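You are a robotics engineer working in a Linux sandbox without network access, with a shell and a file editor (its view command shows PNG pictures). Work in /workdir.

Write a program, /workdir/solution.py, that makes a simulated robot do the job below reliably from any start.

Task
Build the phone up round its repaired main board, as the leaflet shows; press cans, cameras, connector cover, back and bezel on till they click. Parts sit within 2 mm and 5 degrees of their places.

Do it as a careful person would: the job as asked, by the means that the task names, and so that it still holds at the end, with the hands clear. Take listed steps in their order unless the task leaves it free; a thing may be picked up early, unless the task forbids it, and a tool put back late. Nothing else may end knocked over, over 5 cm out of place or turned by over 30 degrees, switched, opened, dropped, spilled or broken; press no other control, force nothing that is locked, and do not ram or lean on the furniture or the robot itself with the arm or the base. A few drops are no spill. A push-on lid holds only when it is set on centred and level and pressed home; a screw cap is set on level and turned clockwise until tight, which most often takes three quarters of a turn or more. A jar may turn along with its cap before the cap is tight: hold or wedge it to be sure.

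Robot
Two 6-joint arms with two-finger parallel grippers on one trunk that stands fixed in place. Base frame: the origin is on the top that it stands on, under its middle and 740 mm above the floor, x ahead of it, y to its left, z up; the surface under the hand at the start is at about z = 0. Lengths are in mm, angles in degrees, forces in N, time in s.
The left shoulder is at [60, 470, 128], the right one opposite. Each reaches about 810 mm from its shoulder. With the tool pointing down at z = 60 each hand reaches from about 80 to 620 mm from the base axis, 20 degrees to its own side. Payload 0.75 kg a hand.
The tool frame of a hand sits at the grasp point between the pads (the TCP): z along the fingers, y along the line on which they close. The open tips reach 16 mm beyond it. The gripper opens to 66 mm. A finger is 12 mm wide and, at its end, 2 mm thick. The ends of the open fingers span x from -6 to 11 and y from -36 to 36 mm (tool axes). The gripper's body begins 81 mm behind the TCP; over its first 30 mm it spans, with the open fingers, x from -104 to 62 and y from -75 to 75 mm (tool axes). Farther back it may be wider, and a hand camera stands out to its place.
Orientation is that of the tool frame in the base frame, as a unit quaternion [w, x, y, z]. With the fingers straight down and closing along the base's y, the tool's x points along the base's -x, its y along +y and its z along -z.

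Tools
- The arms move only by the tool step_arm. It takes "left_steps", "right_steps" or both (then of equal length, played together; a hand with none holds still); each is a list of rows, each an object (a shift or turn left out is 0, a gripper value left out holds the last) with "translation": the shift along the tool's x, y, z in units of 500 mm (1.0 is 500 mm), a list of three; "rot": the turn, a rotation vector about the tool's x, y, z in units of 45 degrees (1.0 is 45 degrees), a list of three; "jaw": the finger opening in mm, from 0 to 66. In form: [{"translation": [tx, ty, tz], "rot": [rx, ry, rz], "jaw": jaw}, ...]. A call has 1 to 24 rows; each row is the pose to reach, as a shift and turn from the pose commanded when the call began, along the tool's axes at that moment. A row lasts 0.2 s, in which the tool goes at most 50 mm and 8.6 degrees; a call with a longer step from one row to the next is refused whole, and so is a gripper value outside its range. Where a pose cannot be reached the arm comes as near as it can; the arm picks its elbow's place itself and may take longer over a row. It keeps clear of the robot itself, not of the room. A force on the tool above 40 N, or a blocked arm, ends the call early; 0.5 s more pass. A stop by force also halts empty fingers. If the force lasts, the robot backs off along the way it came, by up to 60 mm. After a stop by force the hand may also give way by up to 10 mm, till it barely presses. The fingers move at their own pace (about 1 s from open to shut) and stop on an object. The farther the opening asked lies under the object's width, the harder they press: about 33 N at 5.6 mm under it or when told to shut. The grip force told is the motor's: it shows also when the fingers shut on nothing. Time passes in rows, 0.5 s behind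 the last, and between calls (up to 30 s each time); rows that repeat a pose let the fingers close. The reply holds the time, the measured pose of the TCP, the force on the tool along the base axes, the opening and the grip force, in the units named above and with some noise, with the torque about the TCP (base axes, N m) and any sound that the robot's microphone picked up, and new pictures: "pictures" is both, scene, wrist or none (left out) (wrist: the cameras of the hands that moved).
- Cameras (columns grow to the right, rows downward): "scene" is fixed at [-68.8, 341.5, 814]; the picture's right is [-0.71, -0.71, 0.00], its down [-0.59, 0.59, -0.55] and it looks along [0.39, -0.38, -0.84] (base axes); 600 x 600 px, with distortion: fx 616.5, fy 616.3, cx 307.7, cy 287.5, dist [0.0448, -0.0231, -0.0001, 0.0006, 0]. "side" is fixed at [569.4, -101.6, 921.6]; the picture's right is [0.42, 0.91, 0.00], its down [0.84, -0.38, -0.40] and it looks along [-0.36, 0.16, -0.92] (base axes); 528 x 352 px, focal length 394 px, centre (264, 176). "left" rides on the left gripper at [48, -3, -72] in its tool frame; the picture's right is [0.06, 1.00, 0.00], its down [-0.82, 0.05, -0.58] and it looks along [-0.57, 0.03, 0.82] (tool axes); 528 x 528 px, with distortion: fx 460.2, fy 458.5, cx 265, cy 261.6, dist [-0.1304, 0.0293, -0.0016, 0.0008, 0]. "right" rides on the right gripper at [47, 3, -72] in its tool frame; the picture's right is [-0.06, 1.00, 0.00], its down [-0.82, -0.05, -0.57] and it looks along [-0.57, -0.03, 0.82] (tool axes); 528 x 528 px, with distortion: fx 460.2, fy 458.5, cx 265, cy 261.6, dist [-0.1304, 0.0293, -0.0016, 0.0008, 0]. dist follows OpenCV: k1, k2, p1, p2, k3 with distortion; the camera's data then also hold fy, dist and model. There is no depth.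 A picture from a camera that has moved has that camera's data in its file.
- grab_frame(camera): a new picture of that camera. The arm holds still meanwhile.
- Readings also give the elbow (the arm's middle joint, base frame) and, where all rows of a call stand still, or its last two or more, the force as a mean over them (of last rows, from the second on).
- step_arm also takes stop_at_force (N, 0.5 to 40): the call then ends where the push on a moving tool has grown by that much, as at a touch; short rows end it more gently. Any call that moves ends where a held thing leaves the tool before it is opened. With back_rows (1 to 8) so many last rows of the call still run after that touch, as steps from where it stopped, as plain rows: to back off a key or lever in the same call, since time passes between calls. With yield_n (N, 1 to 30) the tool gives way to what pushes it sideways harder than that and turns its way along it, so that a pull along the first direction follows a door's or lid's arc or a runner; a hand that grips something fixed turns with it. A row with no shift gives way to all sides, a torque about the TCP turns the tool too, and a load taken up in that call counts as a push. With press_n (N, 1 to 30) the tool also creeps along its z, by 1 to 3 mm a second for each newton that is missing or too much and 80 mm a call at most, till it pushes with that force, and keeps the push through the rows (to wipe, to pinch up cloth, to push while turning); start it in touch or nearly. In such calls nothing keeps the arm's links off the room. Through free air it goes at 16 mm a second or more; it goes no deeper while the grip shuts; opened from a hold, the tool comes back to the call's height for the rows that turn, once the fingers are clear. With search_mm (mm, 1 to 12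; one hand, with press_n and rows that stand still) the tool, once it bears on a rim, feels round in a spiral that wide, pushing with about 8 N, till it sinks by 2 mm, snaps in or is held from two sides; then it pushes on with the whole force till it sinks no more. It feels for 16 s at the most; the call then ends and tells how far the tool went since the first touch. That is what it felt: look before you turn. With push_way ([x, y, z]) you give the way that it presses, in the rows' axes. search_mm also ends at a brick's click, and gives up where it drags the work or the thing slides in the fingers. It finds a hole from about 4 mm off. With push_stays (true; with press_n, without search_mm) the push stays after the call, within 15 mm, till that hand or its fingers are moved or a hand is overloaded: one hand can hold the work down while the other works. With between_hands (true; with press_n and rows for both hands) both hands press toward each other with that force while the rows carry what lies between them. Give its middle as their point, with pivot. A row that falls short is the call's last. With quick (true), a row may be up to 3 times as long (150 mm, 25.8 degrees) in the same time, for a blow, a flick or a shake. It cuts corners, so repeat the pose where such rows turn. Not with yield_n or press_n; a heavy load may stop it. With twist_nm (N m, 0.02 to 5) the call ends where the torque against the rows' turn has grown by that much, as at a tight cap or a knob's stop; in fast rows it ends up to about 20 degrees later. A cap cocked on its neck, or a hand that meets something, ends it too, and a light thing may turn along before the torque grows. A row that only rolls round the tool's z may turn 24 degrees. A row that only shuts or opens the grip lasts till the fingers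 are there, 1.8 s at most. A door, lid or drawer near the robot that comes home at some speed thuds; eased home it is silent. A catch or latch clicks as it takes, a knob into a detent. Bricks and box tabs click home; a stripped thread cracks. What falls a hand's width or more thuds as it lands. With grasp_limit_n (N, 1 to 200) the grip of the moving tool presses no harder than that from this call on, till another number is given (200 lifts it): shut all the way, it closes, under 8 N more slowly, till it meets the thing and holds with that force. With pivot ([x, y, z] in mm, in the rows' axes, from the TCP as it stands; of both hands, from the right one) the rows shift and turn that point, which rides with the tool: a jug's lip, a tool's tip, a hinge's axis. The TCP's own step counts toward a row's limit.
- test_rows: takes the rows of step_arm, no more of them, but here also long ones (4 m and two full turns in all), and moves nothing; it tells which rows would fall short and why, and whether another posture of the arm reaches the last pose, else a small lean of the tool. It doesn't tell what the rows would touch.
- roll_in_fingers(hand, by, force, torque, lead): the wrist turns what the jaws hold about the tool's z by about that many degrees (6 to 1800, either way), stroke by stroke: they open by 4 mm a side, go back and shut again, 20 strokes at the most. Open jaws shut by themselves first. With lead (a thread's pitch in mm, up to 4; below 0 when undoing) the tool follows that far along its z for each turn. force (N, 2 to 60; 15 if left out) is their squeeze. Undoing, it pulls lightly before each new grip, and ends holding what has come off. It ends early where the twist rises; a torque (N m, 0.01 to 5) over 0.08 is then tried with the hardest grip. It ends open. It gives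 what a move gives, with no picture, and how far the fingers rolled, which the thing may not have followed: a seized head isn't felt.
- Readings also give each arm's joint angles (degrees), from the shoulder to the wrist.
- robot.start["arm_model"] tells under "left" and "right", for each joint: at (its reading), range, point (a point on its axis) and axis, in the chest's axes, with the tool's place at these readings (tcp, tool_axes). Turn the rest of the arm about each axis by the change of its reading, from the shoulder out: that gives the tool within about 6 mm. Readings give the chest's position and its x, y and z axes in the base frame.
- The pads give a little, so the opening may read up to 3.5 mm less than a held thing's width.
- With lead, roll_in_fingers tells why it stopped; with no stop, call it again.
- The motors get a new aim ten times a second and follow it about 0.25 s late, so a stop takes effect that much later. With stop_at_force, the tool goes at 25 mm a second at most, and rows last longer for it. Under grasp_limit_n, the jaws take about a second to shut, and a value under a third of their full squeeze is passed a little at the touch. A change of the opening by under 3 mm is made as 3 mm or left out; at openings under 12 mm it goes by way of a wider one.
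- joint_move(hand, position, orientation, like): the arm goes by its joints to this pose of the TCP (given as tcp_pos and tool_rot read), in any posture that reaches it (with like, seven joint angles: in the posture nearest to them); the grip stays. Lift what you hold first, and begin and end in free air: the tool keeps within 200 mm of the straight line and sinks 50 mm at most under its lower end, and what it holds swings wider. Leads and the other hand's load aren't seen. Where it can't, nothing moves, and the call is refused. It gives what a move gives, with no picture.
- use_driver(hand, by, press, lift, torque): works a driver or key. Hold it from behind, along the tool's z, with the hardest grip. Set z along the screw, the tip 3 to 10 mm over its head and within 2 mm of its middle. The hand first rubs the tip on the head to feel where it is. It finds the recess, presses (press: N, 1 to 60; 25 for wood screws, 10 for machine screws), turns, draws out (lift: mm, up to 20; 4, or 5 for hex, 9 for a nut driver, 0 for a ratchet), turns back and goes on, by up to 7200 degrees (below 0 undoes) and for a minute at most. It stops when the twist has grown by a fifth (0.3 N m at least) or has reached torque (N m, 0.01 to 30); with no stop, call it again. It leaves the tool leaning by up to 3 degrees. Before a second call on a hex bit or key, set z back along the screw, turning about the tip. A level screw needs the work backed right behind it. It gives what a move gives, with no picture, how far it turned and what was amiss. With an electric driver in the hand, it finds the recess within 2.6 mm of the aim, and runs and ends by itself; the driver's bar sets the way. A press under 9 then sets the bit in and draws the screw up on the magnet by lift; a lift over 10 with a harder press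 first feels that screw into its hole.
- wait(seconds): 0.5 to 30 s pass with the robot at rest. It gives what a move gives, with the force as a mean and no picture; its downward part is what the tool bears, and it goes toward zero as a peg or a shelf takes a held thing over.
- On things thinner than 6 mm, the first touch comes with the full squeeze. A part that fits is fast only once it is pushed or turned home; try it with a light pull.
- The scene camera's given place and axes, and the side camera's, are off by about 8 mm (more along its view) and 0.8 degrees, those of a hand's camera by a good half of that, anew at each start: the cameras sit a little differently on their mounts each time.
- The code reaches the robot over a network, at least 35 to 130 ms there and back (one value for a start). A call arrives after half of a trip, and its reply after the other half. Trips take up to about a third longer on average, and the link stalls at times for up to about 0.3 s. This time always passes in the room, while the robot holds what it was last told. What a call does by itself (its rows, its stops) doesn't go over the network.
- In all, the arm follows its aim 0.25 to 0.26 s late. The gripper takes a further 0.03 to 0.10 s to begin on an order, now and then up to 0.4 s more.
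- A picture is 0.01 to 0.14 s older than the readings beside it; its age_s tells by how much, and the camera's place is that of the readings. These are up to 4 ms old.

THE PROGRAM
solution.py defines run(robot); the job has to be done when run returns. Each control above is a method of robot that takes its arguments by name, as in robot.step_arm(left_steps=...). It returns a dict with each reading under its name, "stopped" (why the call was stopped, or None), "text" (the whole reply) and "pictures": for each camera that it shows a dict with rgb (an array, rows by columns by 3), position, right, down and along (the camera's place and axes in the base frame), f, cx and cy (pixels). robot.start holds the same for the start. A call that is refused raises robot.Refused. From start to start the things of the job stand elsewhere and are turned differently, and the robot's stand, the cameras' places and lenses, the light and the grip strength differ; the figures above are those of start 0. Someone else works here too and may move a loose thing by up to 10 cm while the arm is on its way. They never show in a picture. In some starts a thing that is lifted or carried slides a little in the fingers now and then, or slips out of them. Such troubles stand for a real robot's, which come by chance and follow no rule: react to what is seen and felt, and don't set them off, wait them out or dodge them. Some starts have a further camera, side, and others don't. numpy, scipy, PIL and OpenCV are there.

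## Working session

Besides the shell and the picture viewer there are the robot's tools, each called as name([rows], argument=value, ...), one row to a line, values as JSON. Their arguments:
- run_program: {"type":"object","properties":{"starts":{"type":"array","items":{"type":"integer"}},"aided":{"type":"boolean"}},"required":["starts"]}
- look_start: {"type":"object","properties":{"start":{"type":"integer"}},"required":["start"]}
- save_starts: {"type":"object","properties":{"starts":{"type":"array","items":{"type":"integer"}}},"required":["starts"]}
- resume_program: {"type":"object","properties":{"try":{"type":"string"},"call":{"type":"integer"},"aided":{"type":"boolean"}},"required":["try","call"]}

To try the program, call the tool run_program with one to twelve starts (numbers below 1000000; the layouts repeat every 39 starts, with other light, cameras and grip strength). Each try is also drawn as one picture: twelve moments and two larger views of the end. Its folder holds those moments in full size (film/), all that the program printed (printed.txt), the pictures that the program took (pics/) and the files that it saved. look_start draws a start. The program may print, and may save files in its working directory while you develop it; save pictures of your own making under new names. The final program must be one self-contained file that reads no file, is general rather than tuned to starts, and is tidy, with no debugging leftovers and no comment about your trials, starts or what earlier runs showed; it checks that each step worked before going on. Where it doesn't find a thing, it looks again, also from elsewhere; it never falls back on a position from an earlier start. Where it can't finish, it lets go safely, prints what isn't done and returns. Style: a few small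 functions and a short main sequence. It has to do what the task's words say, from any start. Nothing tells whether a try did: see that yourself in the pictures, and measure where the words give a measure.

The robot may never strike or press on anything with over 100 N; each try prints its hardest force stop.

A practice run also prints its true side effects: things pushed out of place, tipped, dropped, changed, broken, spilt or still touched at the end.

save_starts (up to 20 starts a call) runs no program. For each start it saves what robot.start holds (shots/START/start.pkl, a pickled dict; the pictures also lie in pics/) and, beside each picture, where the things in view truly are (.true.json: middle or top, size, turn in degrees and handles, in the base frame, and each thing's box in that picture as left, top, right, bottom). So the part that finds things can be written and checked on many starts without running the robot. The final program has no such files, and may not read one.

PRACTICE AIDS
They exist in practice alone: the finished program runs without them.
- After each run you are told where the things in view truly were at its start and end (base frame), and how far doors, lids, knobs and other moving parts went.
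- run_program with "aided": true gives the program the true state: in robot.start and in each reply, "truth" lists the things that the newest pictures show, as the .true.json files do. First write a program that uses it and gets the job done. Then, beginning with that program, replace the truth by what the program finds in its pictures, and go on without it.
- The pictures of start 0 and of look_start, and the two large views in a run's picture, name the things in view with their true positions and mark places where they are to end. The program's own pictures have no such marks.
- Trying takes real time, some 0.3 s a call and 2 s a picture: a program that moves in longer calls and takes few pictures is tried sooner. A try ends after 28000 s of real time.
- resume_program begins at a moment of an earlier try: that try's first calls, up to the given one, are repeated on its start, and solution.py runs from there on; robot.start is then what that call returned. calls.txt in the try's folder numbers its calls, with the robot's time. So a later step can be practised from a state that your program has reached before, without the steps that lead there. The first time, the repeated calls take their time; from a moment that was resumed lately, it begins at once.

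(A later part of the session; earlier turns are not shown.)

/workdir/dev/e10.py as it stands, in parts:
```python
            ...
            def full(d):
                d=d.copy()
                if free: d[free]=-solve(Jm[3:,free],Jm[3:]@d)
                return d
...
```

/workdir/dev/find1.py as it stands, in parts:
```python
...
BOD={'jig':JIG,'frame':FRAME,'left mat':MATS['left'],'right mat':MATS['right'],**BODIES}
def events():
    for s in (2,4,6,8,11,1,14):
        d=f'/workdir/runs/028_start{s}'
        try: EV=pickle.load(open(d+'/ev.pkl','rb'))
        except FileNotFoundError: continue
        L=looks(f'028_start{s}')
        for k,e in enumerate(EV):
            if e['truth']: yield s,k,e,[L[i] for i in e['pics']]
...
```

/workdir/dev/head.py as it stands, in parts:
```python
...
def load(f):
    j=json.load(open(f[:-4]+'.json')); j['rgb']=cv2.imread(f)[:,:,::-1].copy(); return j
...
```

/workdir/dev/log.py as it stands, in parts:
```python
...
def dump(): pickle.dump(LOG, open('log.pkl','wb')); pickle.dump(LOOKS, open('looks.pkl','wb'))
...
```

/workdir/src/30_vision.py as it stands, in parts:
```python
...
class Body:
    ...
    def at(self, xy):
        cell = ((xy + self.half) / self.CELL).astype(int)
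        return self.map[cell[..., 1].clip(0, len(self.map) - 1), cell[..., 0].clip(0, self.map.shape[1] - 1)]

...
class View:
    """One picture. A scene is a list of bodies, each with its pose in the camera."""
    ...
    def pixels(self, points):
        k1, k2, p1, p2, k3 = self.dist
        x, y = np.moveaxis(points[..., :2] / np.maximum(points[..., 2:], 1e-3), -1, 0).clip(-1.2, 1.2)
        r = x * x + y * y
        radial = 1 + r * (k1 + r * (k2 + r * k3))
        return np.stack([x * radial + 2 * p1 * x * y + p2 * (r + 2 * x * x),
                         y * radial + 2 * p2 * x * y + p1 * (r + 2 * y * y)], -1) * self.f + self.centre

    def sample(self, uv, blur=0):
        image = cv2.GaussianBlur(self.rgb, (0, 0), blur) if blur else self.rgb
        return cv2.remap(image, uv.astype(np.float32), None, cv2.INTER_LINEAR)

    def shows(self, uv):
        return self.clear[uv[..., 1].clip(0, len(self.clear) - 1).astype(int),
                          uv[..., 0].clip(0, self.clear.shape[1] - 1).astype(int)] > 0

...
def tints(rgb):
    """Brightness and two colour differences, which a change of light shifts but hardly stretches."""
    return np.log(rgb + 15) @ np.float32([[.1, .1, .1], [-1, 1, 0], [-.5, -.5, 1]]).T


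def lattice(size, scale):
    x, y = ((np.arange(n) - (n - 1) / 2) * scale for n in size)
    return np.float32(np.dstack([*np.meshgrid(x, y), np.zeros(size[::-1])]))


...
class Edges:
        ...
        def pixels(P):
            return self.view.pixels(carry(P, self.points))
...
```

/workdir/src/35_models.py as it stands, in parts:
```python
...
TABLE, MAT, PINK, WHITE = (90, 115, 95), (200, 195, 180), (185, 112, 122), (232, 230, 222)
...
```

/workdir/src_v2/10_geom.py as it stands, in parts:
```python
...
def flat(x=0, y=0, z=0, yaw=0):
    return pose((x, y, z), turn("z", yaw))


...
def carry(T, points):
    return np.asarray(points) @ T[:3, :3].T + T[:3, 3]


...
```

```bash
cd /workdir && cat dev/log.py dev/e24.py dev/e22.py dev/head.py dev/find1.py dev/show.py mk.sh
```

```text
import pickle, time, os, copy
np.set_printoptions(precision=2,suppress=True,linewidth=200)
LOG=[]; SHOTS=[0]
def dump(): pickle.dump(LOG, open('log.pkl','wb')); pickle.dump(LOOKS, open('looks.pkl','wb'))
def _draw(view,edges,fit,tag):
    if not hasattr(view,'canvas'):
        view.canvas=cv2.resize(np.clip(255*(view.rgb.clip(0)/255.)**0.65,0,255).astype(np.uint8),None,fx=2,fy=2,interpolation=cv2.INTER_CUBIC); SHOTS[0]+=1; view.no=SHOTS[0]
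    if len(edges.points)>1:
        uv,n,_=edges.project(fit.pose); d,w=edges.offsets(uv,n,2.5)
        for p,dd,ww in zip(uv,d,w):
            q=tuple(np.round((p+.5)*2-.5).astype(int)); col=(0,255,0) if ww>.1 and abs(dd)<.6 else (255,255,0) if ww>.1 and abs(dd)<1.2 else (255,0,0)
            cv2.rectangle(view.canvas,q,(q[0]+1,q[1]+1),col,-1)
    cv2.imwrite('v%03d.jpg'%view.no,view.canvas[::-1,::-1,::-1],[1,88])
_efit=Edges.fit; TAG=['fingers']; LOOKS=[]; PICS=[0]
def _report(f,t):
    _draw(f.edges.view,f.edges,f,TAG[0])
    print('  v%03d %-16s n%4d share %.2f'%(f.edges.view.no,TAG[0],len(f.edges.points),f.share),f.move,'sd',np.sqrt(np.diag(f.doubt))[[0,1,2,5]],'%.1fs'%t,'g%d'%f.k)
KK=[0]
def _fit(self,T,doubt):
    f=_efit(self,T,doubt); f.edges=self; f.doubt=doubt; f.k=KK[0]; KK[0]+=1
    if TAG[0]=='fingers': _report(f,0)
    return f
Edges.fit=_fit
_bfit=Bench.fit
def _bf(self,view,arm,name,*a):
    TAG[0]=name; KK[0]=0; t=time.process_time(); f=_bfit(self,view,arm,name,*a); _report(f,time.process_time()-t); TAG[0]='fingers'
    LOOKS.append(dict(no=view.no,pic=view.pic,name=name,scene={o:self.world.at(o,arm.camera) for o in self.bodies},doubt=f.doubt,pose=f.pose,share=f.share,clear=cv2.imencode('.png',view.clear)[1],camera=self.world.at(arm.camera),tips=self.world.at(arm.tips,arm.camera),opening=arm.opening))
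    return f
Bench.fit=_bf
_pic=Arm.picture
def _pc(self):
    v=_pic(self); PICS[0]+=1; v.pic=PICS[0]; return v
Arm.picture=_pc
def snap(b,arm,tag=''):
    v=arm.see(); _draw(v,Edges(v,np.eye(4),np.zeros((0,3)),np.zeros((0,3)),None),None,tag); print('  v%03d snap'%v.no,tag)
    LOOKS.append(dict(no=v.no,pic=v.pic,name=tag,scene={o:b.world.at(o,arm.camera) for o in b.bodies},camera=b.world.at(arm.camera)))
_settle=Arm.settle
def _st(self,goal,*a,**k):
    t=self.reply['clock']; m0=gap(self.world.at(self.tips),goal); r=_settle(self,goal,*a,**k)
    print('  settle',r,'%.0fs'%(self.reply['clock']-t),m0,'->',gap(self.world.at(self.tips),goal)); return r
Arm.settle=_st
_take=Arm.take; CALLS=[0]
def _tk(self,reply):
    _take(self,reply)
    known=('clock','left','right','chest','stops so far','stopped')
    extra=[l for l in reply.get('text','').split('\n') if not l.startswith(known)]
    if extra or reply.get('stopped'): print('  !! t=%.1f'%reply['clock'],(reply.get('stopped') or '')[:90],extra)
    if hasattr(self,'aim'): LOG.append(dict(t=reply['clock'],side=self.side,q=self.q,aim=self.aim,tips=self.world.at(self.tips),F=reply[self.side+'_force'],M=reply[self.side+'_moment'],o=self.opening,gf=reply[self.side+'_gripper_force']))
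Arm.take=_tk
def keep(b,tag):
    r=b.robot; b.robot=None
    for a in b.arms.values(): a.robot=None
    pickle.dump((b.world.__dict__,{s:{k:v for k,v in a.__dict__.items() if k!='world'} for s,a in b.arms.items()}),open(f'state_{tag}.pkl','wb'))
    b.robot=r
    for a in b.arms.values(): a.robot=r
    print('== kept',tag,'at t=',max(a.reply['clock'] for a in b.arms.values()))
def quiet(run):
    import io,contextlib,traceback
    def go(robot):
        buf=open('full.txt','w')
        with contextlib.redirect_stdout(buf):
            try: run(robot)
            except Exception: traceback.print_exc(file=buf)
        buf.close(); dump()
        print(''.join(l for l in open('full.txt') if not l.startswith(('  v','  settle','==','  ok','  !!'))))
    return go
TN={'main board':'repaired main board','large can':'large shield can','small can':'small shield can','earpiece':'phone earpiece','loudspeaker':'loudspeaker box','charging board':'small charging board','battery':'flat phone battery','coil plate':'charging coil plate','SIM carrier':'sim card carrier','back':'teal phone back','bezel':'camera bezel'}
def tru(A,name):
    for t in A.reply.get('truth',[]):
        if t['name']==TN.get(name,name): return t
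def views(b,A,name,spot,EV,kind,rng):
    world=b.world; world.put(name,None,flat(0,0,-100),np.ones(6)); A.jaw=WIDE; A.withdraw(); T=None; ev=dict(name=name,at=spot,kind=kind,pics=[])
    ahead=55*SIGN[A.side]
    for k,dist in enumerate((200,200,140)):
        p=np.r_[spot[:2]+rng.normal(size=2)*25,8] if k<2 or not T else np.array(T['centre'])
        for q in list(b.vantage(A,p,dist,np.roll([ahead,ahead/3,ahead*1.6,0],-k)))[:1]:
            A.swing(q)
            if k<2: b.look(A,'jig',A.side+' mat')
            snap(b,A,'lost '+name); T=tru(A,name) or T; ev['pics'].append(len(LOOKS)-1)
    ev['truth']=T; EV.append(ev); pickle.dump(EV,open('ev.pkl','wb')); dump()
    print('LOST',kind,name,spot.round(),[(T or {}).get(k) for k in ('centre','tilt')])
    if T and T.get('tilt',0)<5: world.put(name,None,flat(*T['centre'][:2],T['centre'][2]-b.bodies[name].tops.max()/2,T['yaw']),np.ones(6))
@quiet
def run(robot):
    drops=False
    b=Bench(robot); world=b.world; rng=np.random.default_rng(int(robot.start['left_tcp_pos'][0]*10)); EV=[]
    for a in b.arms.values(): a.swing(PARKED)
    b.overlook()
    for side,A in list(b.arms.items())[:1]:
        b.survey(A,side+' mat',10)
        A.see_fingers(); A.grip(30); A.see_fingers(); A.jaw=66
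        b.survey(A,'jig',22)
        b.look(A,'jig','frame')
        for part in PARTS:
            if part.side!=side or part.name in ('coin motor','earpiece','charging board','loudspeaker','SIM carrier','back','bezel','battery','coil plate'): continue
            keep(b,part.name)
            try:
                if drops:
                    if world.parent[part.host] is None and part.host!='jig': part=Part(part.name,'frame',(0,0 if part.name=='coil plate' else 40,27),part.across)
                    grip=choose_grip(b,A,part); pick(b,A,part.name,grip)
                    here=world.at(A.tips); far=world.at(part.host)@pose(part.seat)@grip; far[2,3]=CRUISE
                    A.go(shifted(here,gap(here,far)*rng.uniform(.05,1)),pace=20); spot=world.at(part.name)[:3,3]; A.grip(A.opening+8)
                    views(b,A,part.name,spot,EV,'drop',rng); continue
                pick(b,A,part.name,choose_grip(b,A,part),part.squeeze)
                if part.lean: slide_in(b,A,part)
                else: place(b,A,part.name,part.host,pose(part.seat))
                if part.clicks: press(b,A,part)
                if 'stops so far' in A.reply['text']: A.withdraw()
            except Trouble as e:
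                print('TROUBLE',part.name,'t=%.0f'%A.reply['clock'],str(e)[-60:],world.at(A.tips)[:3,3])
                if 'left the tool' in str(e):
                    views(b,A,part.name,world.at(A.tips)[:3,3],EV,'slip',rng)
                    if part.name in('main board','battery','back'): world.put(part.name,part.host,pose(part.seat),np.ones(6))
                else:
                    snap(b,A,'trouble')
                    if world.parent[part.name]==A.tips: world.put(part.name,None,flat(0,0,-100),np.ones(6))
                    A.jaw=A.opening+5 if A.opening<60 else 66; A.withdraw(); A.grip(WIDE); snap(b,A,'trouble')
        A.withdraw(); A.swing(PARKED)
TN={'main board':'repaired main board','large can':'large shield can','small can':'small shield can','earpiece':'phone earpiece','loudspeaker':'loudspeaker box','charging board':'small charging board','battery':'flat phone battery','coil plate':'charging coil plate','SIM carrier':'sim card carrier','back':'teal phone back','bezel':'camera bezel'}
def tru(A,name):
    for t in A.reply.get('truth',[]):
        if t['name']==TN.get(name,name): return t
def views(b,A,name,spot,EV,kind,rng):
    world=b.world; world.put(name,None,flat(0,0,-100),np.ones(6)); A.jaw=WIDE; A.withdraw(); T=None; ev=dict(name=name,at=spot,kind=kind,pics=[])
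    ahead=55*SIGN[A.side]
    for k,dist in enumerate((200,200,140)):
        p=np.r_[spot[:2]+rng.normal(size=2)*25,8] if k<2 or not T else np.array(T['centre'])
        for q in list(b.vantage(A,p,dist,np.roll([ahead,ahead/3,ahead*1.6,0],-k)))[:1]:
            A.swing(q)
            if k<2: b.look(A,'jig',A.side+' mat')
            snap(b,A,'lost '+name); T=tru(A,name) or T; ev['pics'].append(len(LOOKS)-1)
    ev['truth']=T; EV.append(ev); pickle.dump(EV,open('ev.pkl','wb')); dump()
    print('LOST',kind,name,spot.round(),[(T or {}).get(k) for k in ('centre','tilt')])
    if T and T.get('tilt',0)<5: world.put(name,None,flat(*T['centre'][:2],T['centre'][2]-b.bodies[name].tops.max()/2,T['yaw']),np.ones(6))
@quiet
def run(robot):
    drops=False
    b=Bench(robot); world=b.world; rng=np.random.default_rng(int(robot.start['left_tcp_pos'][0]*10)); EV=[]
    for a in b.arms.values(): a.swing(PARKED)
    b.overlook()
    for side,A in b.arms.items():
        b.survey(A,side+' mat',10)
        A.see_fingers(); A.grip(30); A.see_fingers(); A.jaw=66
        b.survey(A,'jig',22)
        b.look(A,'jig','frame')
        for part in PARTS:
            if part.side!=side or part.name in ('coin motor','earpiece','charging board','loudspeaker','SIM carrier','back','bezel'): continue
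            keep(b,part.name)
            try:
                if drops:
                    if world.parent[part.host] is None and part.host!='jig': part=Part(part.name,'frame',(0,0 if part.name=='coil plate' else 40,27),part.across)
                    grip=choose_grip(b,A,part); pick(b,A,part.name,grip)
                    here=world.at(A.tips); far=world.at(part.host)@pose(part.seat)@grip; far[2,3]=CRUISE
                    A.go(shifted(here,gap(here,far)*rng.uniform(.05,1)),pace=20); spot=world.at(part.name)[:3,3]; A.grip(A.opening+8)
                    views(b,A,part.name,spot,EV,'drop',rng); continue
                pick(b,A,part.name,choose_grip(b,A,part),part.squeeze)
                if part.lean: slide_in(b,A,part)
                else: place(b,A,part.name,part.host,pose(part.seat))
                if part.clicks: press(b,A,part)
                if 'stops so far' in A.reply['text']: A.withdraw()
            except Trouble as e:
                print('TROUBLE',part.name,'t=%.0f'%A.reply['clock'],str(e)[-60:],world.at(A.tips)[:3,3])
                if 'left the tool' in str(e):
                    views(b,A,part.name,world.at(A.tips)[:3,3],EV,'slip',rng)
                    if part.name in('main board','battery','back'): world.put(part.name,part.host,pose(part.seat),np.ones(6))
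                else:
                    snap(b,A,'trouble')
                    if world.parent[part.name]==A.tips: world.put(part.name,None,flat(0,0,-100),np.ones(6))
                    A.jaw=A.opening+5 if A.opening<60 else 66; A.withdraw(); A.grip(WIDE); snap(b,A,'trouble')
        A.withdraw(); A.swing(PARKED)
import cv2, json, pickle, glob, time, sys
import numpy as np
np.set_printoptions(precision=2,suppress=True,linewidth=200)
sys.path.insert(0,'/workdir/dev')
from truths import truth,start
for _f in sorted(glob.glob('/workdir/src/[0-8]*.py')): exec(compile(open(_f).read(),_f,'exec'))
def load(f):
    j=json.load(open(f[:-4]+'.json')); j['rgb']=cv2.imread(f)[:,:,::-1].copy(); return j
def save(ims,cols=None,f='/workdir/dev/m.png'):
    cols=cols or len(ims); H=max(i.shape[0] for i in ims);W=max(i.shape[1] for i in ims); rows=(len(ims)+cols-1)//cols
    M=np.zeros((rows*H,cols*W,3),np.uint8)
    for k,i in enumerate(ims): M[k//cols*H:k//cols*H+i.shape[0],k%cols*W:k%cols*W+i.shape[1]]=i
    cv2.imwrite(f,M[:,:,::-1])
def looks(run):
    d=sorted(glob.glob(f'/workdir/runs/*{run}'))[-1]; L=pickle.load(open(d+'/looks.pkl','rb'))
    P=[f for f in sorted(glob.glob(d+'/pics/*.png'),key=lambda f:int(f.split('/')[-1].split('_')[0])) if not f.endswith(('scene.png','side.png')) and '/000_' not in f]
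    for l in L: l['file']=P[l['pic']-1]
    return L
def viewof(l):
    v=View(load(l['file']))
    if 'clear' in l: v.clear=cv2.imdecode(l['clear'],0)
    return v
def rectify(l,name,origin,u,v,ur,vr,px,gamma=.6):
    """plane in thing's frame; returns image with ticks each mm"""
    V=View(load(l['file'])); U,W=np.meshgrid(np.arange(*ur,1/px),np.arange(*vr,1/px))
    P=np.array(origin)+U[...,None]*np.array(u)+W[...,None]*np.array(v)
    im=cv2.remap(load(l['file'])['rgb'],V.pixels(carry(l['scene'][name],P)).astype(np.float32),None,cv2.INTER_CUBIC)
    im=(255*(im/im.max())**gamma).astype(np.uint8)
    for a in range(int(np.ceil(ur[0])),int(ur[1])+1): x=int((a-ur[0])*px); cv2.line(im,(x,0),(x,9 if a%5==0 else 4),(255,0,0),1)
    for a in range(int(np.ceil(vr[0])),int(vr[1])+1): y=int((a-vr[0])*px); cv2.line(im,(0,y),(9 if a%5==0 else 4,y),(255,0,0),1)
    return im
exec(open('/workdir/dev/head.py').read())
from scipy.optimize import linprog
BOD={'jig':JIG,'frame':FRAME,'left mat':MATS['left'],'right mat':MATS['right'],**BODIES}
def events():
    for s in (2,4,6,8,11,1,14):
        d=f'/workdir/runs/028_start{s}'
        try: EV=pickle.load(open(d+'/ev.pkl','rb'))
        except FileNotFoundError: continue
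        L=looks(f'028_start{s}')
        for k,e in enumerate(EV):
            if e['truth']: yield s,k,e,[L[i] for i in e['pics']]
if __name__=='__main__':
    ims=[]
    for s,k,e,ls in events():
        t=e['truth']; l=ls[-1]; v=View(load(l['file'])); uv=v.pixels(carry(inv(l['camera']),np.array(t['centre'],float))); r=int(max(BOD[e['name']].half.max()*4.2,45))
        im=cv2.getRectSubPix(load(l['file'])['rgb'],(2*r,2*r),tuple(map(float,uv))); im=cv2.resize(im,(128,128),interpolation=cv2.INTER_AREA)[::-1,::-1].copy()
        cv2.putText(im,'%d.%d t%d'%(s,k,t.get('tilt',0)),(2,12),0,.4,(255,0,0),1); ims.append(im)
    save(ims,10)
#!/usr/bin/env python3
# usage: show.py dir cols x0 y0 x1 y1 scale n n n ...   (crop in 528-px rotated coords)
import sys,cv2,numpy as np,glob
d=sys.argv[1]; 
if not d.startswith('/'): d=sorted(glob.glob(f'/workdir/runs/*{d}'))[-1]
cols=int(sys.argv[2]); x0,y0,x1,y1=[int(x)*2 for x in sys.argv[3:7]]; sc=float(sys.argv[7]); ims=[]
for n in sys.argv[8:]:
    f=glob.glob(f'{d}/**/v{int(n):03d}.jpg',recursive=True)[0]
    im=cv2.resize(cv2.imread(f)[y0:y1,x0:x1],None,fx=sc/2,fy=sc/2,interpolation=cv2.INTER_AREA if sc<2 else cv2.INTER_CUBIC); cv2.putText(im,n,(3,16),0,.55,(0,0,255),2); ims.append(im)
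while len(ims)%cols: ims.append(ims[0]*0)
cv2.imwrite('/workdir/dev/m.png',np.vstack([np.hstack(ims[k:k+cols]) for k in range(0,len(ims),cols)]))
#!/bin/bash
cd /workdir; cat src/[0-8]*.py dev/log.py dev/$1.py > solution.py; python3 -m py_compile solution.py && echo built
```

View /workdir/start0/pics/000_scene.png

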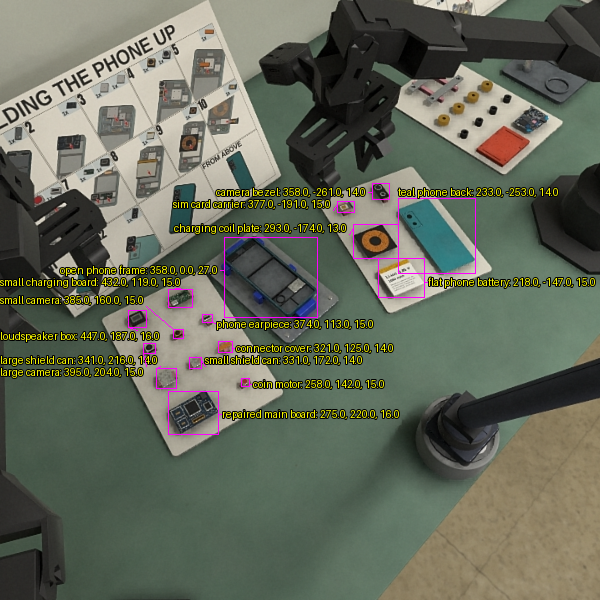

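```bash
cd /workdir && cat dev/e21.py | sed -n 20,60p; cat dev/e25.py | sed -n 20,60p; ls runs | tail -30; cat runs/032_start1/calls.txt | head -20; cat shots/0/pics/*scene*.true.json | head -60
```

```text
    b=Bench(robot); world=b.world; rng=np.random.default_rng(int(robot.start['left_tcp_pos'][0]*10)); EV=[]
    for a in b.arms.values(): a.swing(PARKED)
    b.overlook()
    for side,A in b.arms.items():
        b.survey(A,side+' mat',10)
        A.see_fingers(); A.grip(30); A.see_fingers(); A.jaw=66
        b.survey(A,'jig',22)
        b.look(A,'jig','frame')
        for part in PARTS:
            if part.side!=side: continue
            keep(b,part.name)
            try:
                if drops:
                    if world.parent[part.host] is None and part.host!='jig': part=Part(part.name,'frame',(0,0 if part.name=='coil plate' else 40,27),part.across)
                    grip=choose_grip(b,A,part); pick(b,A,part.name,grip)
                    here=world.at(A.tips); far=world.at(part.host)@pose(part.seat)@grip; far[2,3]=CRUISE
                    A.go(shifted(here,gap(here,far)*rng.uniform(.05,1)),pace=20); spot=world.at(part.name)[:3,3]; A.grip(A.opening+8)
                    views(b,A,part.name,spot,EV,'drop',rng); continue
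                pick(b,A,part.name,choose_grip(b,A,part))
                if part.lean: slide_in(b,A,part)
                else: place(b,A,part.name,part.host,pose(part.seat))
                if part.clicks: press(b,A,part)
                if 'stops so far' in A.reply['text']: A.withdraw()
            except Trouble as e:
                print('TROUBLE',part.name,'t=%.0f'%A.reply['clock'],str(e)[-60:],world.at(A.tips)[:3,3])
                if 'left the tool' in str(e):
                    views(b,A,part.name,world.at(A.tips)[:3,3],EV,'slip',rng)
                    if part.name in('main board','battery','back'): world.put(part.name,part.host,pose(part.seat),np.ones(6))
                else:
                    snap(b,A,'trouble')
                    if world.parent[part.name]==A.tips: world.put(part.name,None,flat(0,0,-100),np.ones(6))
                    A.jaw=A.opening+5 if A.opening<60 else 66; A.withdraw(); A.grip(WIDE); snap(b,A,'trouble')
        A.withdraw(); A.swing(PARKED)
Arm.push=_p
@quiet
def run(robot):
    drops=False
    b=Bench(robot); world=b.world; rng=np.random.default_rng(int(robot.start['left_tcp_pos'][0]*10)); EV=[]
    for a in b.arms.values(): a.swing(PARKED)
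    b.overlook()
    for side,A in list(b.arms.items())[:1]:
        b.survey(A,side+' mat',10)
        A.see_fingers(); A.grip(30); A.see_fingers(); A.jaw=66
        b.survey(A,'jig',22)
        b.look(A,'jig','frame')
        for part in PARTS:
            if part.side!=side or part.name in ('coin motor','earpiece','charging board','loudspeaker','SIM carrier','back','bezel','battery','coil plate'): continue
            keep(b,part.name); CUR[:]=b,part.name
            try:
                if drops:
                    if world.parent[part.host] is None and part.host!='jig': part=Part(part.name,'frame',(0,0 if part.name=='coil plate' else 40,27),part.across)
                    grip=choose_grip(b,A,part); pick(b,A,part.name,grip)
                    here=world.at(A.tips); far=world.at(part.host)@pose(part.seat)@grip; far[2,3]=CRUISE
                    A.go(shifted(here,gap(here,far)*rng.uniform(.05,1)),pace=20); spot=world.at(part.name)[:3,3]; A.grip(A.opening+8)
                    views(b,A,part.name,spot,EV,'drop',rng); continue
                pick(b,A,part.name,choose_grip(b,A,part),part.squeeze)
                if part.lean: slide_in(b,A,part)
                else: place(b,A,part.name,part.host,pose(part.seat))
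                if part.clicks: press(b,A,part)
                if 'stops so far' in A.reply['text']: A.withdraw()
            except Trouble as e:
                print('TROUBLE',part.name,'t=%.0f'%A.reply['clock'],str(e)[-60:],world.at(A.tips)[:3,3])
                if 'left the tool' in str(e):
                    views(b,A,part.name,world.at(A.tips)[:3,3],EV,'slip',rng)
                    if part.name in('main board','battery','back'): world.put(part.name,part.host,pose(part.seat),np.ones(6))
                else:
                    snap(b,A,'trouble')
                    if world.parent[part.name]==A.tips: world.put(part.name,None,flat(0,0,-100),np.ones(6))
                    A.jaw=A.opening+5 if A.opening<60 else 66; A.withdraw(); A.grip(WIDE); snap(b,A,'trouble')
        A.withdraw(); A.swing(PARKED)
028_start14
028_start19
028_start2
028_start20
028_start3
028_start31
028_start4
028_start5
028_start6
028_start8
029_start1
029_start14
029_start16
029_start20
029_start31
029_start4
029_start5
029_start7
030_start1
030_start14
030_start5
031_start1
031_start14
031_start20
031_start31
031_start5
031_start7
032_start14
032_start19
032_start20
{"time_s": 0.0, "things": [{"name": "repaired main board", "centre": [275.0, 220.0, 16.0], "size": [57.0, 38.0, 5.0], "yaw": -103.0, "tilt": 0, "foot_top_z": [13.0, 18.0], "box": [168, 391, 218, 434]}, {"name": "phone earpiece", "centre": [374.0, 113.0, 15.0], "size": [13.0, 7.0, 4.0], "yaw": -103.0, "tilt": 0, "foot_top_z": [13.0, 17.0], "box": [202, 314, 212, 322]}, {"name": "coin motor", "centre": [258.0, 142.0, 15.0], "size": [10.0, 10.0, 4.0], "yaw": -103.0, "tilt": 0, "foot_top_z": [13.0, 17.0], "box": [241, 378, 249, 386]}, {"name": "loudspeaker box", "centre": [447.0, 187.0, 16.0], "size": [22.0, 19.0, 5.0], "yaw": -103.0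, "tilt": 0, "foot_top_z": [13.0, 18.0], "box": [128, 310, 146, 327]}, {"name": "small charging board", "centre": [432.0, 119.0, 15.0], "size": [32.0, 19.0, 4.0], "yaw": -103.0, "tilt": 0, "foot_top_z": [13.0, 17.0], "box": [168, 289, 192, 307]}, {"name": "flat phone battery", "centre": [218.0, -147.0, 15.0], "size": [54.0, 52.0, 4.0], "yaw": -110.0, "tilt": 0, "foot_top_z": [13.0, 17.0], "box": [378, 258, 424, 297]}, {"name": "charging coil plate", "centre": [293.0, -174.0, 13.0], "size": [54.0, 52.0, 1.0], "yaw": -110.0, "tilt": 0, "foot_top_z": [13.0, 14.0], "box": [353, 224, 398, 258]}, {"name": "sim card carrier", "centre": [377.0, -191.0, 15.0], "size": [25.0, 15.0, 3.0], "yaw": -110.0, "tilt": 0, "foot_top_z": [13.0, 16.0], "box": [337, 201, 354, 212]}, {"name": "large shield can", "centre": [341.0, 216.0, 14.0], "size": [20.0, 22.0, 2.0], "yaw": -103.0, "tilt": 0, "foot_top_z": [13.0, 15.0], "box": [156, 368, 176, 388]}, {"name": "small shield can", "centre": [331.0, 172.0, 14.0], "size": [12.0, 14.0, 2.0], "yaw": -103.0, "tilt": 0, "foot_top_z": [13.0, 15.0], "box": [189, 357, 201, 368]}, {"name": "connector cover", "centre": [321.0, 125.0, 14.0], "size": [20.0, 7.0, 2.0], "yaw": -103.0, "tilt": 0, "foot_top_z": [13.0, 15.0], "box": [218, 341, 232, 352]}, {"name": "large camera", "centre": [395.0, 204.0, 15.0], "size": [12.0, 12.0, 5.0], "yaw": -103.0, "tilt": 0, "foot_top_z": [13.0, 18.0], "box": [143, 343, 155, 353]}, {"name": "small camera", "centre": [385.0, 160.0, 15.0], "size": [10.0, 10.0, 4.0], "yaw": -103.0, "tilt": 0, "foot_top_z": [13.0, 17.0], "box": [173, 329, 183, 338]}, {"name": "teal phone back", "centre": [233.0, -253.0, 14.0], "size": [60.0, 144.0, 2.0], "yaw": -110.0, "tilt": 0, "foot_top_z": [13.0, 15.0], "box": [398, 198, 475, 273]}, {"name":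 "camera bezel", "centre": [358.0, -261.0, 14.0], "size": [17.0, 33.0, 2.0], "yaw": -110.0, "tilt": 0, "foot_top_z": [13.0, 15.0], "box": [372, 183, 389, 199]}, {"name": "open phone frame", "centre": [358.0, 0.0, 27.0], "size": [64.0, 148.0, 10.0], "yaw": -90.0, "tilt": 0, "foot_top_z": [22.0, 32.0], "box": [224, 237, 317, 317]}]}cat: runs/032_start1/calls.txt: No such file or directory
```

```bash
cd /workdir && cat > src/65_find.py <<'EOF'


# ---------------------------------------------------------------- looking for a part that has got away


def grain(plan):
    """How strong the edge at each cell is and which way it runs, whichever of its sides is the lighter."""
    dx, dy = (cv2.Sobel(np.sqrt(plan), -1, *axis) / 8 for axis in ((1, 0), (0, 1)))
    return np.dstack([dx * dx - dy * dy, 2 * dx * dy]).reshape(*plan.shape[:2], 2, 3).sum(3) / (
        (dx * dx + dy * dy).sum(2, keepdims=True) + GRAIN[0])


GRAIN = [.2, .5]


def lookalikes(view, camera, body, middle):
    """Flat poses round a point, best first, at which the picture has a body's edges and colours."""
    cell = np.clip(body.half.min() / 12, .5, 2)
    grid = lattice(np.full(2, int(280 / cell)), cell) + np.float32(middle)
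    uv = view.pixels(carry(inv(camera), grid))
    plan = view.sample(uv, cell)
    edges, colours = grain(plan) * view.shows(uv)[..., None], tints(plan)
    stamp = lattice(np.full(2, 2 * int(norm(body.half) / cell) + 1), cell)
    best, yaws = np.full(np.array(plan.shape[:2]) - len(stamp) + 1, -np.inf), 0
    for yaw in np.arange(-180, 180, 5):
        shape = body.at(carry(flat(yaw=-yaw), stamp)[..., :2])
        inside = np.float32(shape > 0)[..., None]
        painted = cv2.GaussianBlur(np.float32(body.colours[shape] + (1 - inside) * TABLE), (0, 0), .8)
        lines = np.float32(grain(painted))
        score = cv2.matchTemplate(edges, lines, cv2.TM_CCORR) / norm(lines, axis=2).sum()
        unlike = cv2.matchTemplate(colours, tints(painted), cv2.TM_SQDIFF, mask=inside[..., 0]) / inside.sum()
        score -= GRAIN[1] * np.sqrt(unlike.clip(0))
        yaws, best = np.where(score > best, yaw, yaws), np.maximum(score, best)
    peaks = np.argwhere(best == cv2.dilate(best, np.ones((13, 13))))
    return sorted(((best[i, j], flat(*grid[i + len(stamp) // 2, j + len(stamp) // 2], yaws[i, j])) for i, j in peaks),
                  key=lambda find: -find[0])
EOF
cat > dev/find2.py <<'EOF'
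exec(open('/workdir/dev/find1.py').read().split("if __name__")[0])
import itertools
def centre_of(l):
    c=l['camera']; ray=c[:3,2]; return c[:3,3]+ray*(8-c[2,3])/ray[2]
rows=[]
t0=time.time()
for s,k,e,ls in events():
    t=e['truth']; body=BOD[e['name']]; out=[]
    for l in ls[:2]:
        v=View(load(l['file'])); cam=l['camera']; true=np.array(t['centre'],float); uvt=v.pixels(carry(inv(cam),true))
        if not (20<uvt[0]<508 and 20<uvt[1]<508): out.append('  --  '); continue
        c=centre_of(l); C=[]
        for h in (8,28): C+=lookalikes(v,cam,body,(*c[:2],h))[:15]
        C.sort(key=lambda f:-f[0]); rank=[i for i,(sc,T) in enumerate(C) if norm(v.pixels(carry(inv(cam),T[:3,3]))-uvt)<24]
        out.append('r%2d %.2f/%.2f'%(rank[0],C[rank[0]][0],max(sc for i,(sc,T) in enumerate(C) if i not in rank)) if rank else 'MISS   /%.2f'%C[0][0])
    print(s,k,e['name'][:10].ljust(10),'z%2d t%3d'%(t['centre'][2],t.get('tilt',0)),*out,flush=True)
print(time.time()-t0)
EOF
timeout 570 python3 dev/find2.py > dev/find2.txt; paste - - < dev/find2.txt | column -t -s$'\t'
```

```text
bash: column: command not found
```

```bash
cd /workdir && paste - - < dev/find2.txt
```

```text
2 0 main board z13 t 16 r 0 0.23/0.03   --  	2 1 large can  z 9 t180 r 5 0.43/0.53 r 2 0.47/0.49
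2 2 small can  z 1 t  0 r 0 0.54/0.46 r 3 0.34/0.43	2 3 large came z 2 t  0 r 0 0.56/0.43 r 0 0.54/0.43
2 4 small came z 7 t  0 r 0 0.59/0.30 r 0 0.60/0.02	2 5 coin motor z27 t  0 r 0 0.75/0.08 r 0 0.76/0.17
2 6 earpiece   z10 t  0 r 0 0.53/0.28 r 0 0.54/0.25	2 7 charging b z 7 t  0   --   r 0 0.41/0.19
2 8 loudspeake z 8 t  0 r 0 0.68/0.38 r 0 0.71/0.26	2 9 battery    z 5 t  6 r 0 0.58/0.35 r 0 0.35/0.31
2 10 coil plate z13 t  0 r 0 0.69/-0.06 r 0 0.64/-0.06	2 11 SIM carrie z 2 t  0 r 0 0.47/0.10 r 0 0.45/0.08
2 12 back       z11 t 10 r 0 0.24/-0.11 r 0 0.50/-0.07	2 13 bezel      z 1 t  0 r 0 0.66/0.20 r 0 0.64/0.18
4 0 main board z14 t 19 r 0 0.23/0.07 r 0 0.18/-0.04	4 1 large can  z 6 t 26 r 1 0.57/0.59   --  
4 2 small can  z26 t  0 r 1 0.65/0.68 r 0 0.66/0.41	4 3 large came z10 t  0 r 0 0.66/0.47 r 0 0.60/0.44
4 4 small came z 7 t  0 r 0 0.56/0.23 r 0 0.59/0.08	4 5 connector  z 6 t  0 r 0 0.70/-0.05 r 0 0.72/-0.07
4 6 coin motor z27 t180 r 9 0.06/0.26 r 5 0.03/0.23	4 7 earpiece   z 7 t  0 r 0 0.57/0.27 r 0 0.56/0.29
4 8 charging b z 5 t 12 r 0 0.36/0.27 r 0 0.39/0.17	4 9 loudspeake z 5 t 15 r 0 0.53/0.32 r 0 0.28/0.24
4 10 battery    z19 t 39 r 0 0.46/0.33 r 0 0.46/0.34	4 11 coil plate z13 t 15 r 0 0.14/0.02 r 0 0.63/-0.04
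4 12 SIM carrie z 7 t 26 r 0 0.57/0.20 r 0 0.49/0.13	4 13 back       z35 t  5 r 0 0.40/-0.04 r 0 0.31/0.09
4 14 bezel      z 6 t  0 r 0 0.76/0.19 r 0 0.72/0.19	6 0 main board z13 t 10 r 0 0.28/-0.03 r 0 0.24/-0.04
6 1 large can  z 1 t  0   --   r 1 0.44/0.48	
```

```bash
cd /workdir && cat > dev/find2.py <<'EOF'
exec(open('/workdir/dev/find1.py').read().split("if __name__")[0])
cv2.setNumThreads(1)
def centre_of(l):
    c=l['camera']; ray=c[:3,2]; return c[:3,3]+ray*(8-c[2,3])/ray[2]
half=int(sys.argv[1]); R={}
for n,(s,k,e,ls) in enumerate(events()):
    if n%2!=half: continue
    for i,l in enumerate(ls[:2]):
        v=View(load(l['file'])); c=centre_of(l)
        R[s,k,i]=[lookalikes(v,l['camera'],BOD[e['name']],(*c[:2],h))[:15] for h in (8,28)]
    pickle.dump(R,open(f'dev/cands{half}.pkl','wb'))
EOF
(OMP_NUM_THREADS=1 python3 dev/find2.py 0 > /dev/null 2>dev/err0 &) ; (OMP_NUM_THREADS=1 python3 dev/find2.py 1 >/dev/null 2>dev/err1 &) ; grep -h -A3 "left the tool" runs/028_start*/full.txt | cut -c1-250 | head -20; grep -h "!!" runs/02[6-9]*/full.txt runs/03*/full.txt | sed 's/t=[0-9.]*//; s/[-0-9.]\+/N/g' | sort | uniq -c | sort -rn | cut -c1-260 | head -20
```

```text
  !! t=817.7 stopped in row 9 (right hand): the held thing left the tool; the commanded pose is now the []
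TROUBLE battery t=818 stopped in row 9 (right hand): the held thing left the tool [273.26 -86.94  46.33]
  v121 jig              n 436 share 0.84 [ 0.02  0.17 -0.06 -0.   -0.01 -0.02] sd [0.83 1.4  0.73 0.13] 0.3s g0
  v121 right mat        n  71 share 0.79 [ 0.17 -0.27 -0.07 -0.03  0.    0.08] sd [0.86 0.71 0.63 0.15] 0.1s g0
  v122 snap lost battery
--
  !! t=868.2 stopped in row 10 (right hand): the held thing left the tool; the commanded pose is now th []
TROUBLE battery t=868 stopped in row 10 (right hand): the held thing left the tool [ 286.59 -167.28   47.37]
  v121 jig              n 546 share 0.82 [ 0.09 -1.71 -0.22 -0.04 -0.02  0.01] sd [0.99 1.88 0.8  0.17] 0.3s g2
  v121 right mat        n 109 share 0.80 [-0.2  -0.38 -0.07 -0.02  0.   -0.01] sd [0.84 1.35 0.56 0.15] 0.1s g2
  v122 snap lost battery
--
  !! t=481.7 stopped in row 11 (right hand): the held thing left the tool; the commanded pose is now th []
TROUBLE battery t=482 stopped in row 11 (right hand): the held thing left the tool [ 255.26 -102.96   43.  ]
  v117 jig              n 534 share 0.75 [ 0.18 -0.45  0.43  0.05  0.07 -0.06] sd [1.15 1.5  0.74 0.18] 0.2s g0
  v117 right mat        n 110 share 0.82 [ 0.36 -0.33 -0.04 -0.01 -0.    0.07] sd [0.65 0.76 0.48 0.13] 0.1s g0
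  v118 snap lost battery
    141   !!   ['heard: snap']
     18   !!  stopped in row N (left hand): the force on the tool passed its limit at N N (the readings []
      7   !!  stopped in row N (right hand): the held thing left the tool; the commanded pose is now the []
      4   !!  stopped in row N (right hand): the held thing left the tool; the commanded pose is now th []
      4   !!  stopped in row N (left hand): the held thing left the tool; the commanded pose is now the  []
      3   !!  stopped in row N (left hand): the force on the tool passed its limit at N N (the readings ['heard: snap']
      2   !!  stopped in row N (right hand): the force on the tool passed its limit at N N (the reading []
      2   !!  stopped in row N (left hand): the held thing left the tool; the commanded pose is now the []
      2   !!   ['heard: pop']
```

```bash
cd /workdir && grep -H -B4 "ok sim out" runs/02[5-9]*/full.txt | grep -E "SIM carrier|sim out" | cut -c6-150; echo; grep -E "v sim|BAD sim|SIM carrier|ok sim" runs/026_start1/full.txt | cut -c1-130 | tail -34
```

```text
028_start1/full.txt-  v157 SIM carrier      n  49 share 0.47 [ 0.38  0.05 -0.17  0.02  0.48  0.09] sd [0.39 0.26 0.24 0.59] 0.1s g0
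028_start1/full.txt:  ok sim out True [ 5.2  -0.19 -0.44  0.8   1.07  0.27]
028_start14/full.txt-  v150 SIM carrier      n  46 share 0.43 [ 0.38  0.03 -0.14 -0.05  0.41  0.02] sd [0.44 0.26 0.31 0.65] 0.1s g2
028_start14/full.txt-  v150 SIM carrier      n  46 share 0.71 [-9.19 -0.96  0.11 -0.02 -0.24 -0.65] sd [2.54 2.51 0.33 5.04] 0.2s g1
028_start14/full.txt-  v jolt SIM carrier [-9.19 -0.96  0.11 -0.02 -0.24 -0.65]
028_start14/full.txt:  ok sim out True [-4.45 -1.07  0.14  0.47 -0.12 -0.67]
028_start19/full.txt-  v157 SIM carrier      n  24 share 0.51 [-0.06 -0.    0.03 -0.02 -0.08 -0.01] sd [0.48 0.26 0.33 0.64] 0.0s g0
028_start19/full.txt:  ok sim out True [ 3.42 -0.62  0.05  0.25  0.17 -0.08]
028_start20/full.txt-  v158 SIM carrier      n  21 share 0.44 [ 0.19 -0.   -0.07 -0.05  0.21 -0.02] sd [0.46 0.26 0.34 0.68] 0.1s g0
028_start20/full.txt-  v158 SIM carrier      n  21 share 0.82 [ 3.03 -0.01 -0.02  0.01  0.06  0.55] sd [2.54 2.51 0.35 5.05] 0.2s g0
028_start20/full.txt-  v jolt SIM carrier [ 3.03 -0.01 -0.02  0.01  0.06  0.55]
028_start20/full.txt:  ok sim out True [ 6.57  1.34  0.78  0.21 -2.33  0.4 ]
028_start3/full.txt-  v157 SIM carrier      n  48 share 0.09 [ 0.   -0.03  0.    0.01 -0.   -0.03] sd [0.42 0.26 0.31 0.63] 0.1s g0
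028_start3/full.txt-  v157 SIM carrier      n  48 share 0.63 [-8.19 -1.54  0.1   0.02 -0.21 -0.53] sd [2.53 2.51 0.32 5.04] 0.2s g1
028_start3/full.txt-  v jolt SIM carrier [-8.19 -1.54  0.1   0.02 -0.21 -0.53]
028_start3/full.txt:  ok sim out True [-3.67 -1.21  0.16  0.11 -0.23 -0.39]
028_start31/full.txt-  v155 SIM carrier      n  51 share 0.41 [-0.13  0.01  0.12  0.1  -0.37  0.01] sd [0.63 0.28 0.47 1.  ] 0.1s g0
028_start31/full.txt-  v155 SIM carrier      n  51 share 0.59 [-0.47  0.7   0.    0.06 -0.02 -0.25] sd [2.58 2.52 0.48 5.1 ] 0.2s g0
028_start31/full.txt-  v jolt SIM carrier [-0.47  0.7   0.    0.06 -0.02 -0.25]
028_start31/full.txt:  ok sim out True [ 4.36  0.58 -1.08  0.66  3.01 -1.17]
028_start5/full.txt-  v159 SIM carrier      n  47 share 0.35 [ 0.34  0.   -0.11 -0.04  0.33 -0.02] sd [0.43 0.26 0.3  0.61] 0.1s g0
028_start5/full.txt-  v159 SIM carrier      n  47 share 0.65 [-2.67 -0.13  0.03  0.02 -0.07  0.99] sd [2.54 2.51 0.31 5.04] 0.2s g0
028_start5/full.txt-  v jolt SIM carrier [-2.67 -0.13  0.03  0.02 -0.07  0.99]
028_start5/full.txt:  ok sim out True [ 1.5  -0.27 -0.54  0.31  4.08  0.83]
grep: runs/026_start1/full.txt: No such file or directory
```

```bash
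cd /workdir && for f in $(grep -l "ok sim out" runs/02[5-9]*/full.txt); do echo $f; awk '/SIM carrier +n/{s=$0; sub(/.*share /,"",s); split(s,a," "); sh=a[1]} /^(  v sim|BAD sim)/{t=$0; sub(/.*sim /,"",t); split(t,b," "); printf "%s:%s%s ", b[1], sh, (b[2]=="True"?"":"!")} END{print ""}' $f; done; grep -E "v sim|BAD sim|ok sim|settle" runs/028_start3/full.txt | tail -75 | grep -B1 -E "v sim|BAD sim|ok sim" | grep -v "^--" | cut -c1-150 | tail -22
```

```text
runs/028_start1/full.txt
30:0.89 27.5:0.89 26:0.91 24.5:0.94 23:0.95 22:0.94 20.5:0.82 18.5:0.87 16:0.90 13.5:0.87 11:0.87 8.5:0.87 6.5:0.87 4.7:0.87 
runs/028_start14/full.txt
30:0.95 27.5:0.95 26:0.92 24.5:0.95 23:0.91 22:0.92 20.5:0.93 18.5:0.89 16:0.89 13.5:0.85 11:0.85 8.5:0.85 6.5:0.85 4.7:0.85 
runs/028_start19/full.txt
30:0.91 27.5:0.93 26:0.92 24.5:0.92 23:0.91 22:0.91 20.5:0.94 18.5:0.92 16:0.88 13.5:0.87 11:0.87 8.5:0.87 6.5:0.87 4.7:0.87 
runs/028_start20/full.txt
30:0.94 27.5:0.95 26:0.93 24.5:0.95 23:0.94 22:0.93 20.5:0.95 18.5:0.94 16:0.91 13.5:0.89 11:0.89 8.5:0.89 6.5:0.89 4.7:0.89 
runs/028_start3/full.txt
30:0.94 27.5:0.96 26:0.93 24.5:0.94 23:0.94 22:0.92 20.5:0.95 18.5:0.90 16:0.90 13.5:0.92 11:0.92 8.5:0.92 6.5:0.92 4.7:0.92 
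runs/028_start31/full.txt
30:0.91 27.5:0.92 26:0.93 24.5:0.93 23:0.94 22:0.93 20.5:0.92 18.5:0.93 16:0.89 13.5:0.87 11:0.87 8.5:0.87 6.5:0.87 4.7:0.87 
runs/028_start5/full.txt
30:0.94 27.5:0.89 26:0.89 24.5:0.89 23:0.93 22:0.89 20.5:0.89 18.5:0.86 16:0.91 13.5:0.86 11:0.86 8.5:0.86 6.5:0.86 4.7:0.86 
  v sim 23 True True [22.99  0.47  0.43  0.26  0.39 -0.06] [-3.6, -5.0, 1.6]
  settle True 3s [-0.45  0.98 -0.03 -0.38  0.27  0.06] -> [-0.32 -0.17 -0.   -0.53  0.44  0.08]
  v sim 22 True True [22.    0.32  0.29  0.44  0.56 -0.07] [0.0, -1.1, 2.2]
  settle True 11s [-0.29  1.48  0.06 -0.55  0.45  0.07] -> [-0.38  0.11 -0.5   0.17  0.05 -0.06]
  v sim 20.5 True True [20.43  0.34  1.88 -0.48  6.72  0.11] [1.3, 1.8, -1.4]
  settle True 5s [-0.3   1.62  0.09 -6.73 -0.32 -0.1 ] -> [ 0.2  -0.17  0.04 -0.42  0.63  0.05]
  v sim 18.5 True True [18.17 -0.25  0.01  0.46  0.46 -0.08] [-1.0, -3.5, 1.4]
  settle True 8s [ 0.31  2.15  0.3  -0.45  0.47  0.08] -> [ 0.2   0.04  0.41 -0.53  0.37  0.24]
  v sim 16 True True [15.98 -0.09 -0.06  0.44  0.45 -0.22] [-4.2, -7.8, 0.8]
  settle True 11s [ 0.19  2.47  0.38 -0.44  0.45  0.22] -> [-0.14  0.02  0.57 -0.36  0.38  0.06]
  v sim 13.5 True True [13.57  0.24 -0.21  0.35  0.27 -0.07] [-3.8, -5.7, -1.4]
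  settle True 9s [-0.17  2.57  0.48 -0.27  0.36  0.07] -> [ 0.22 -0.05  0.5  -0.33  0.63  0.1 ]
  v sim 11 True True [11.16 -0.25 -0.25  0.59  0.32 -0.09] [-1.5, -2.8, 2.6]
  settle True 10s [ 0.32  2.64  0.53 -0.31  0.6   0.09] -> [ 0.03  0.1   0.51 -0.24  0.53  0.08]
  v sim 8.5 True True [ 8.65 -0.05 -0.18  0.52  0.24 -0.07] [-1.2, -2.2, 0.6]
  settle True 5s [ 0.1   2.14  0.44 -0.22  0.53  0.07] -> [-0.09 -0.04  0.43 -0.31  0.61  0.17]
  v sim 6.5 True True [ 6.41  0.   -0.16  0.58  0.33 -0.18] [-3.8, -8.7, 0.6]
  settle True 7s [ 0.07  1.7   0.45 -0.31  0.59  0.17] -> [ 0.17 -0.24  0.21 -0.09  0.02  0.04]
  v sim 4.7 True True [ 4.43 -0.07  0.05 -0.01  0.09 -0.01] [-4.3, -6.9, -1.5]
  ok sim out True [-3.67 -1.21  0.16  0.11 -0.23 -0.39]
  settle True 13s [ 0.14  1.36  0.24 -0.41  0.49  0.05] -> [-0.77  0.61  0.45  0.48  0.19  0.45]
  ok sim True [ 1.39 -0.92  0.04]
```

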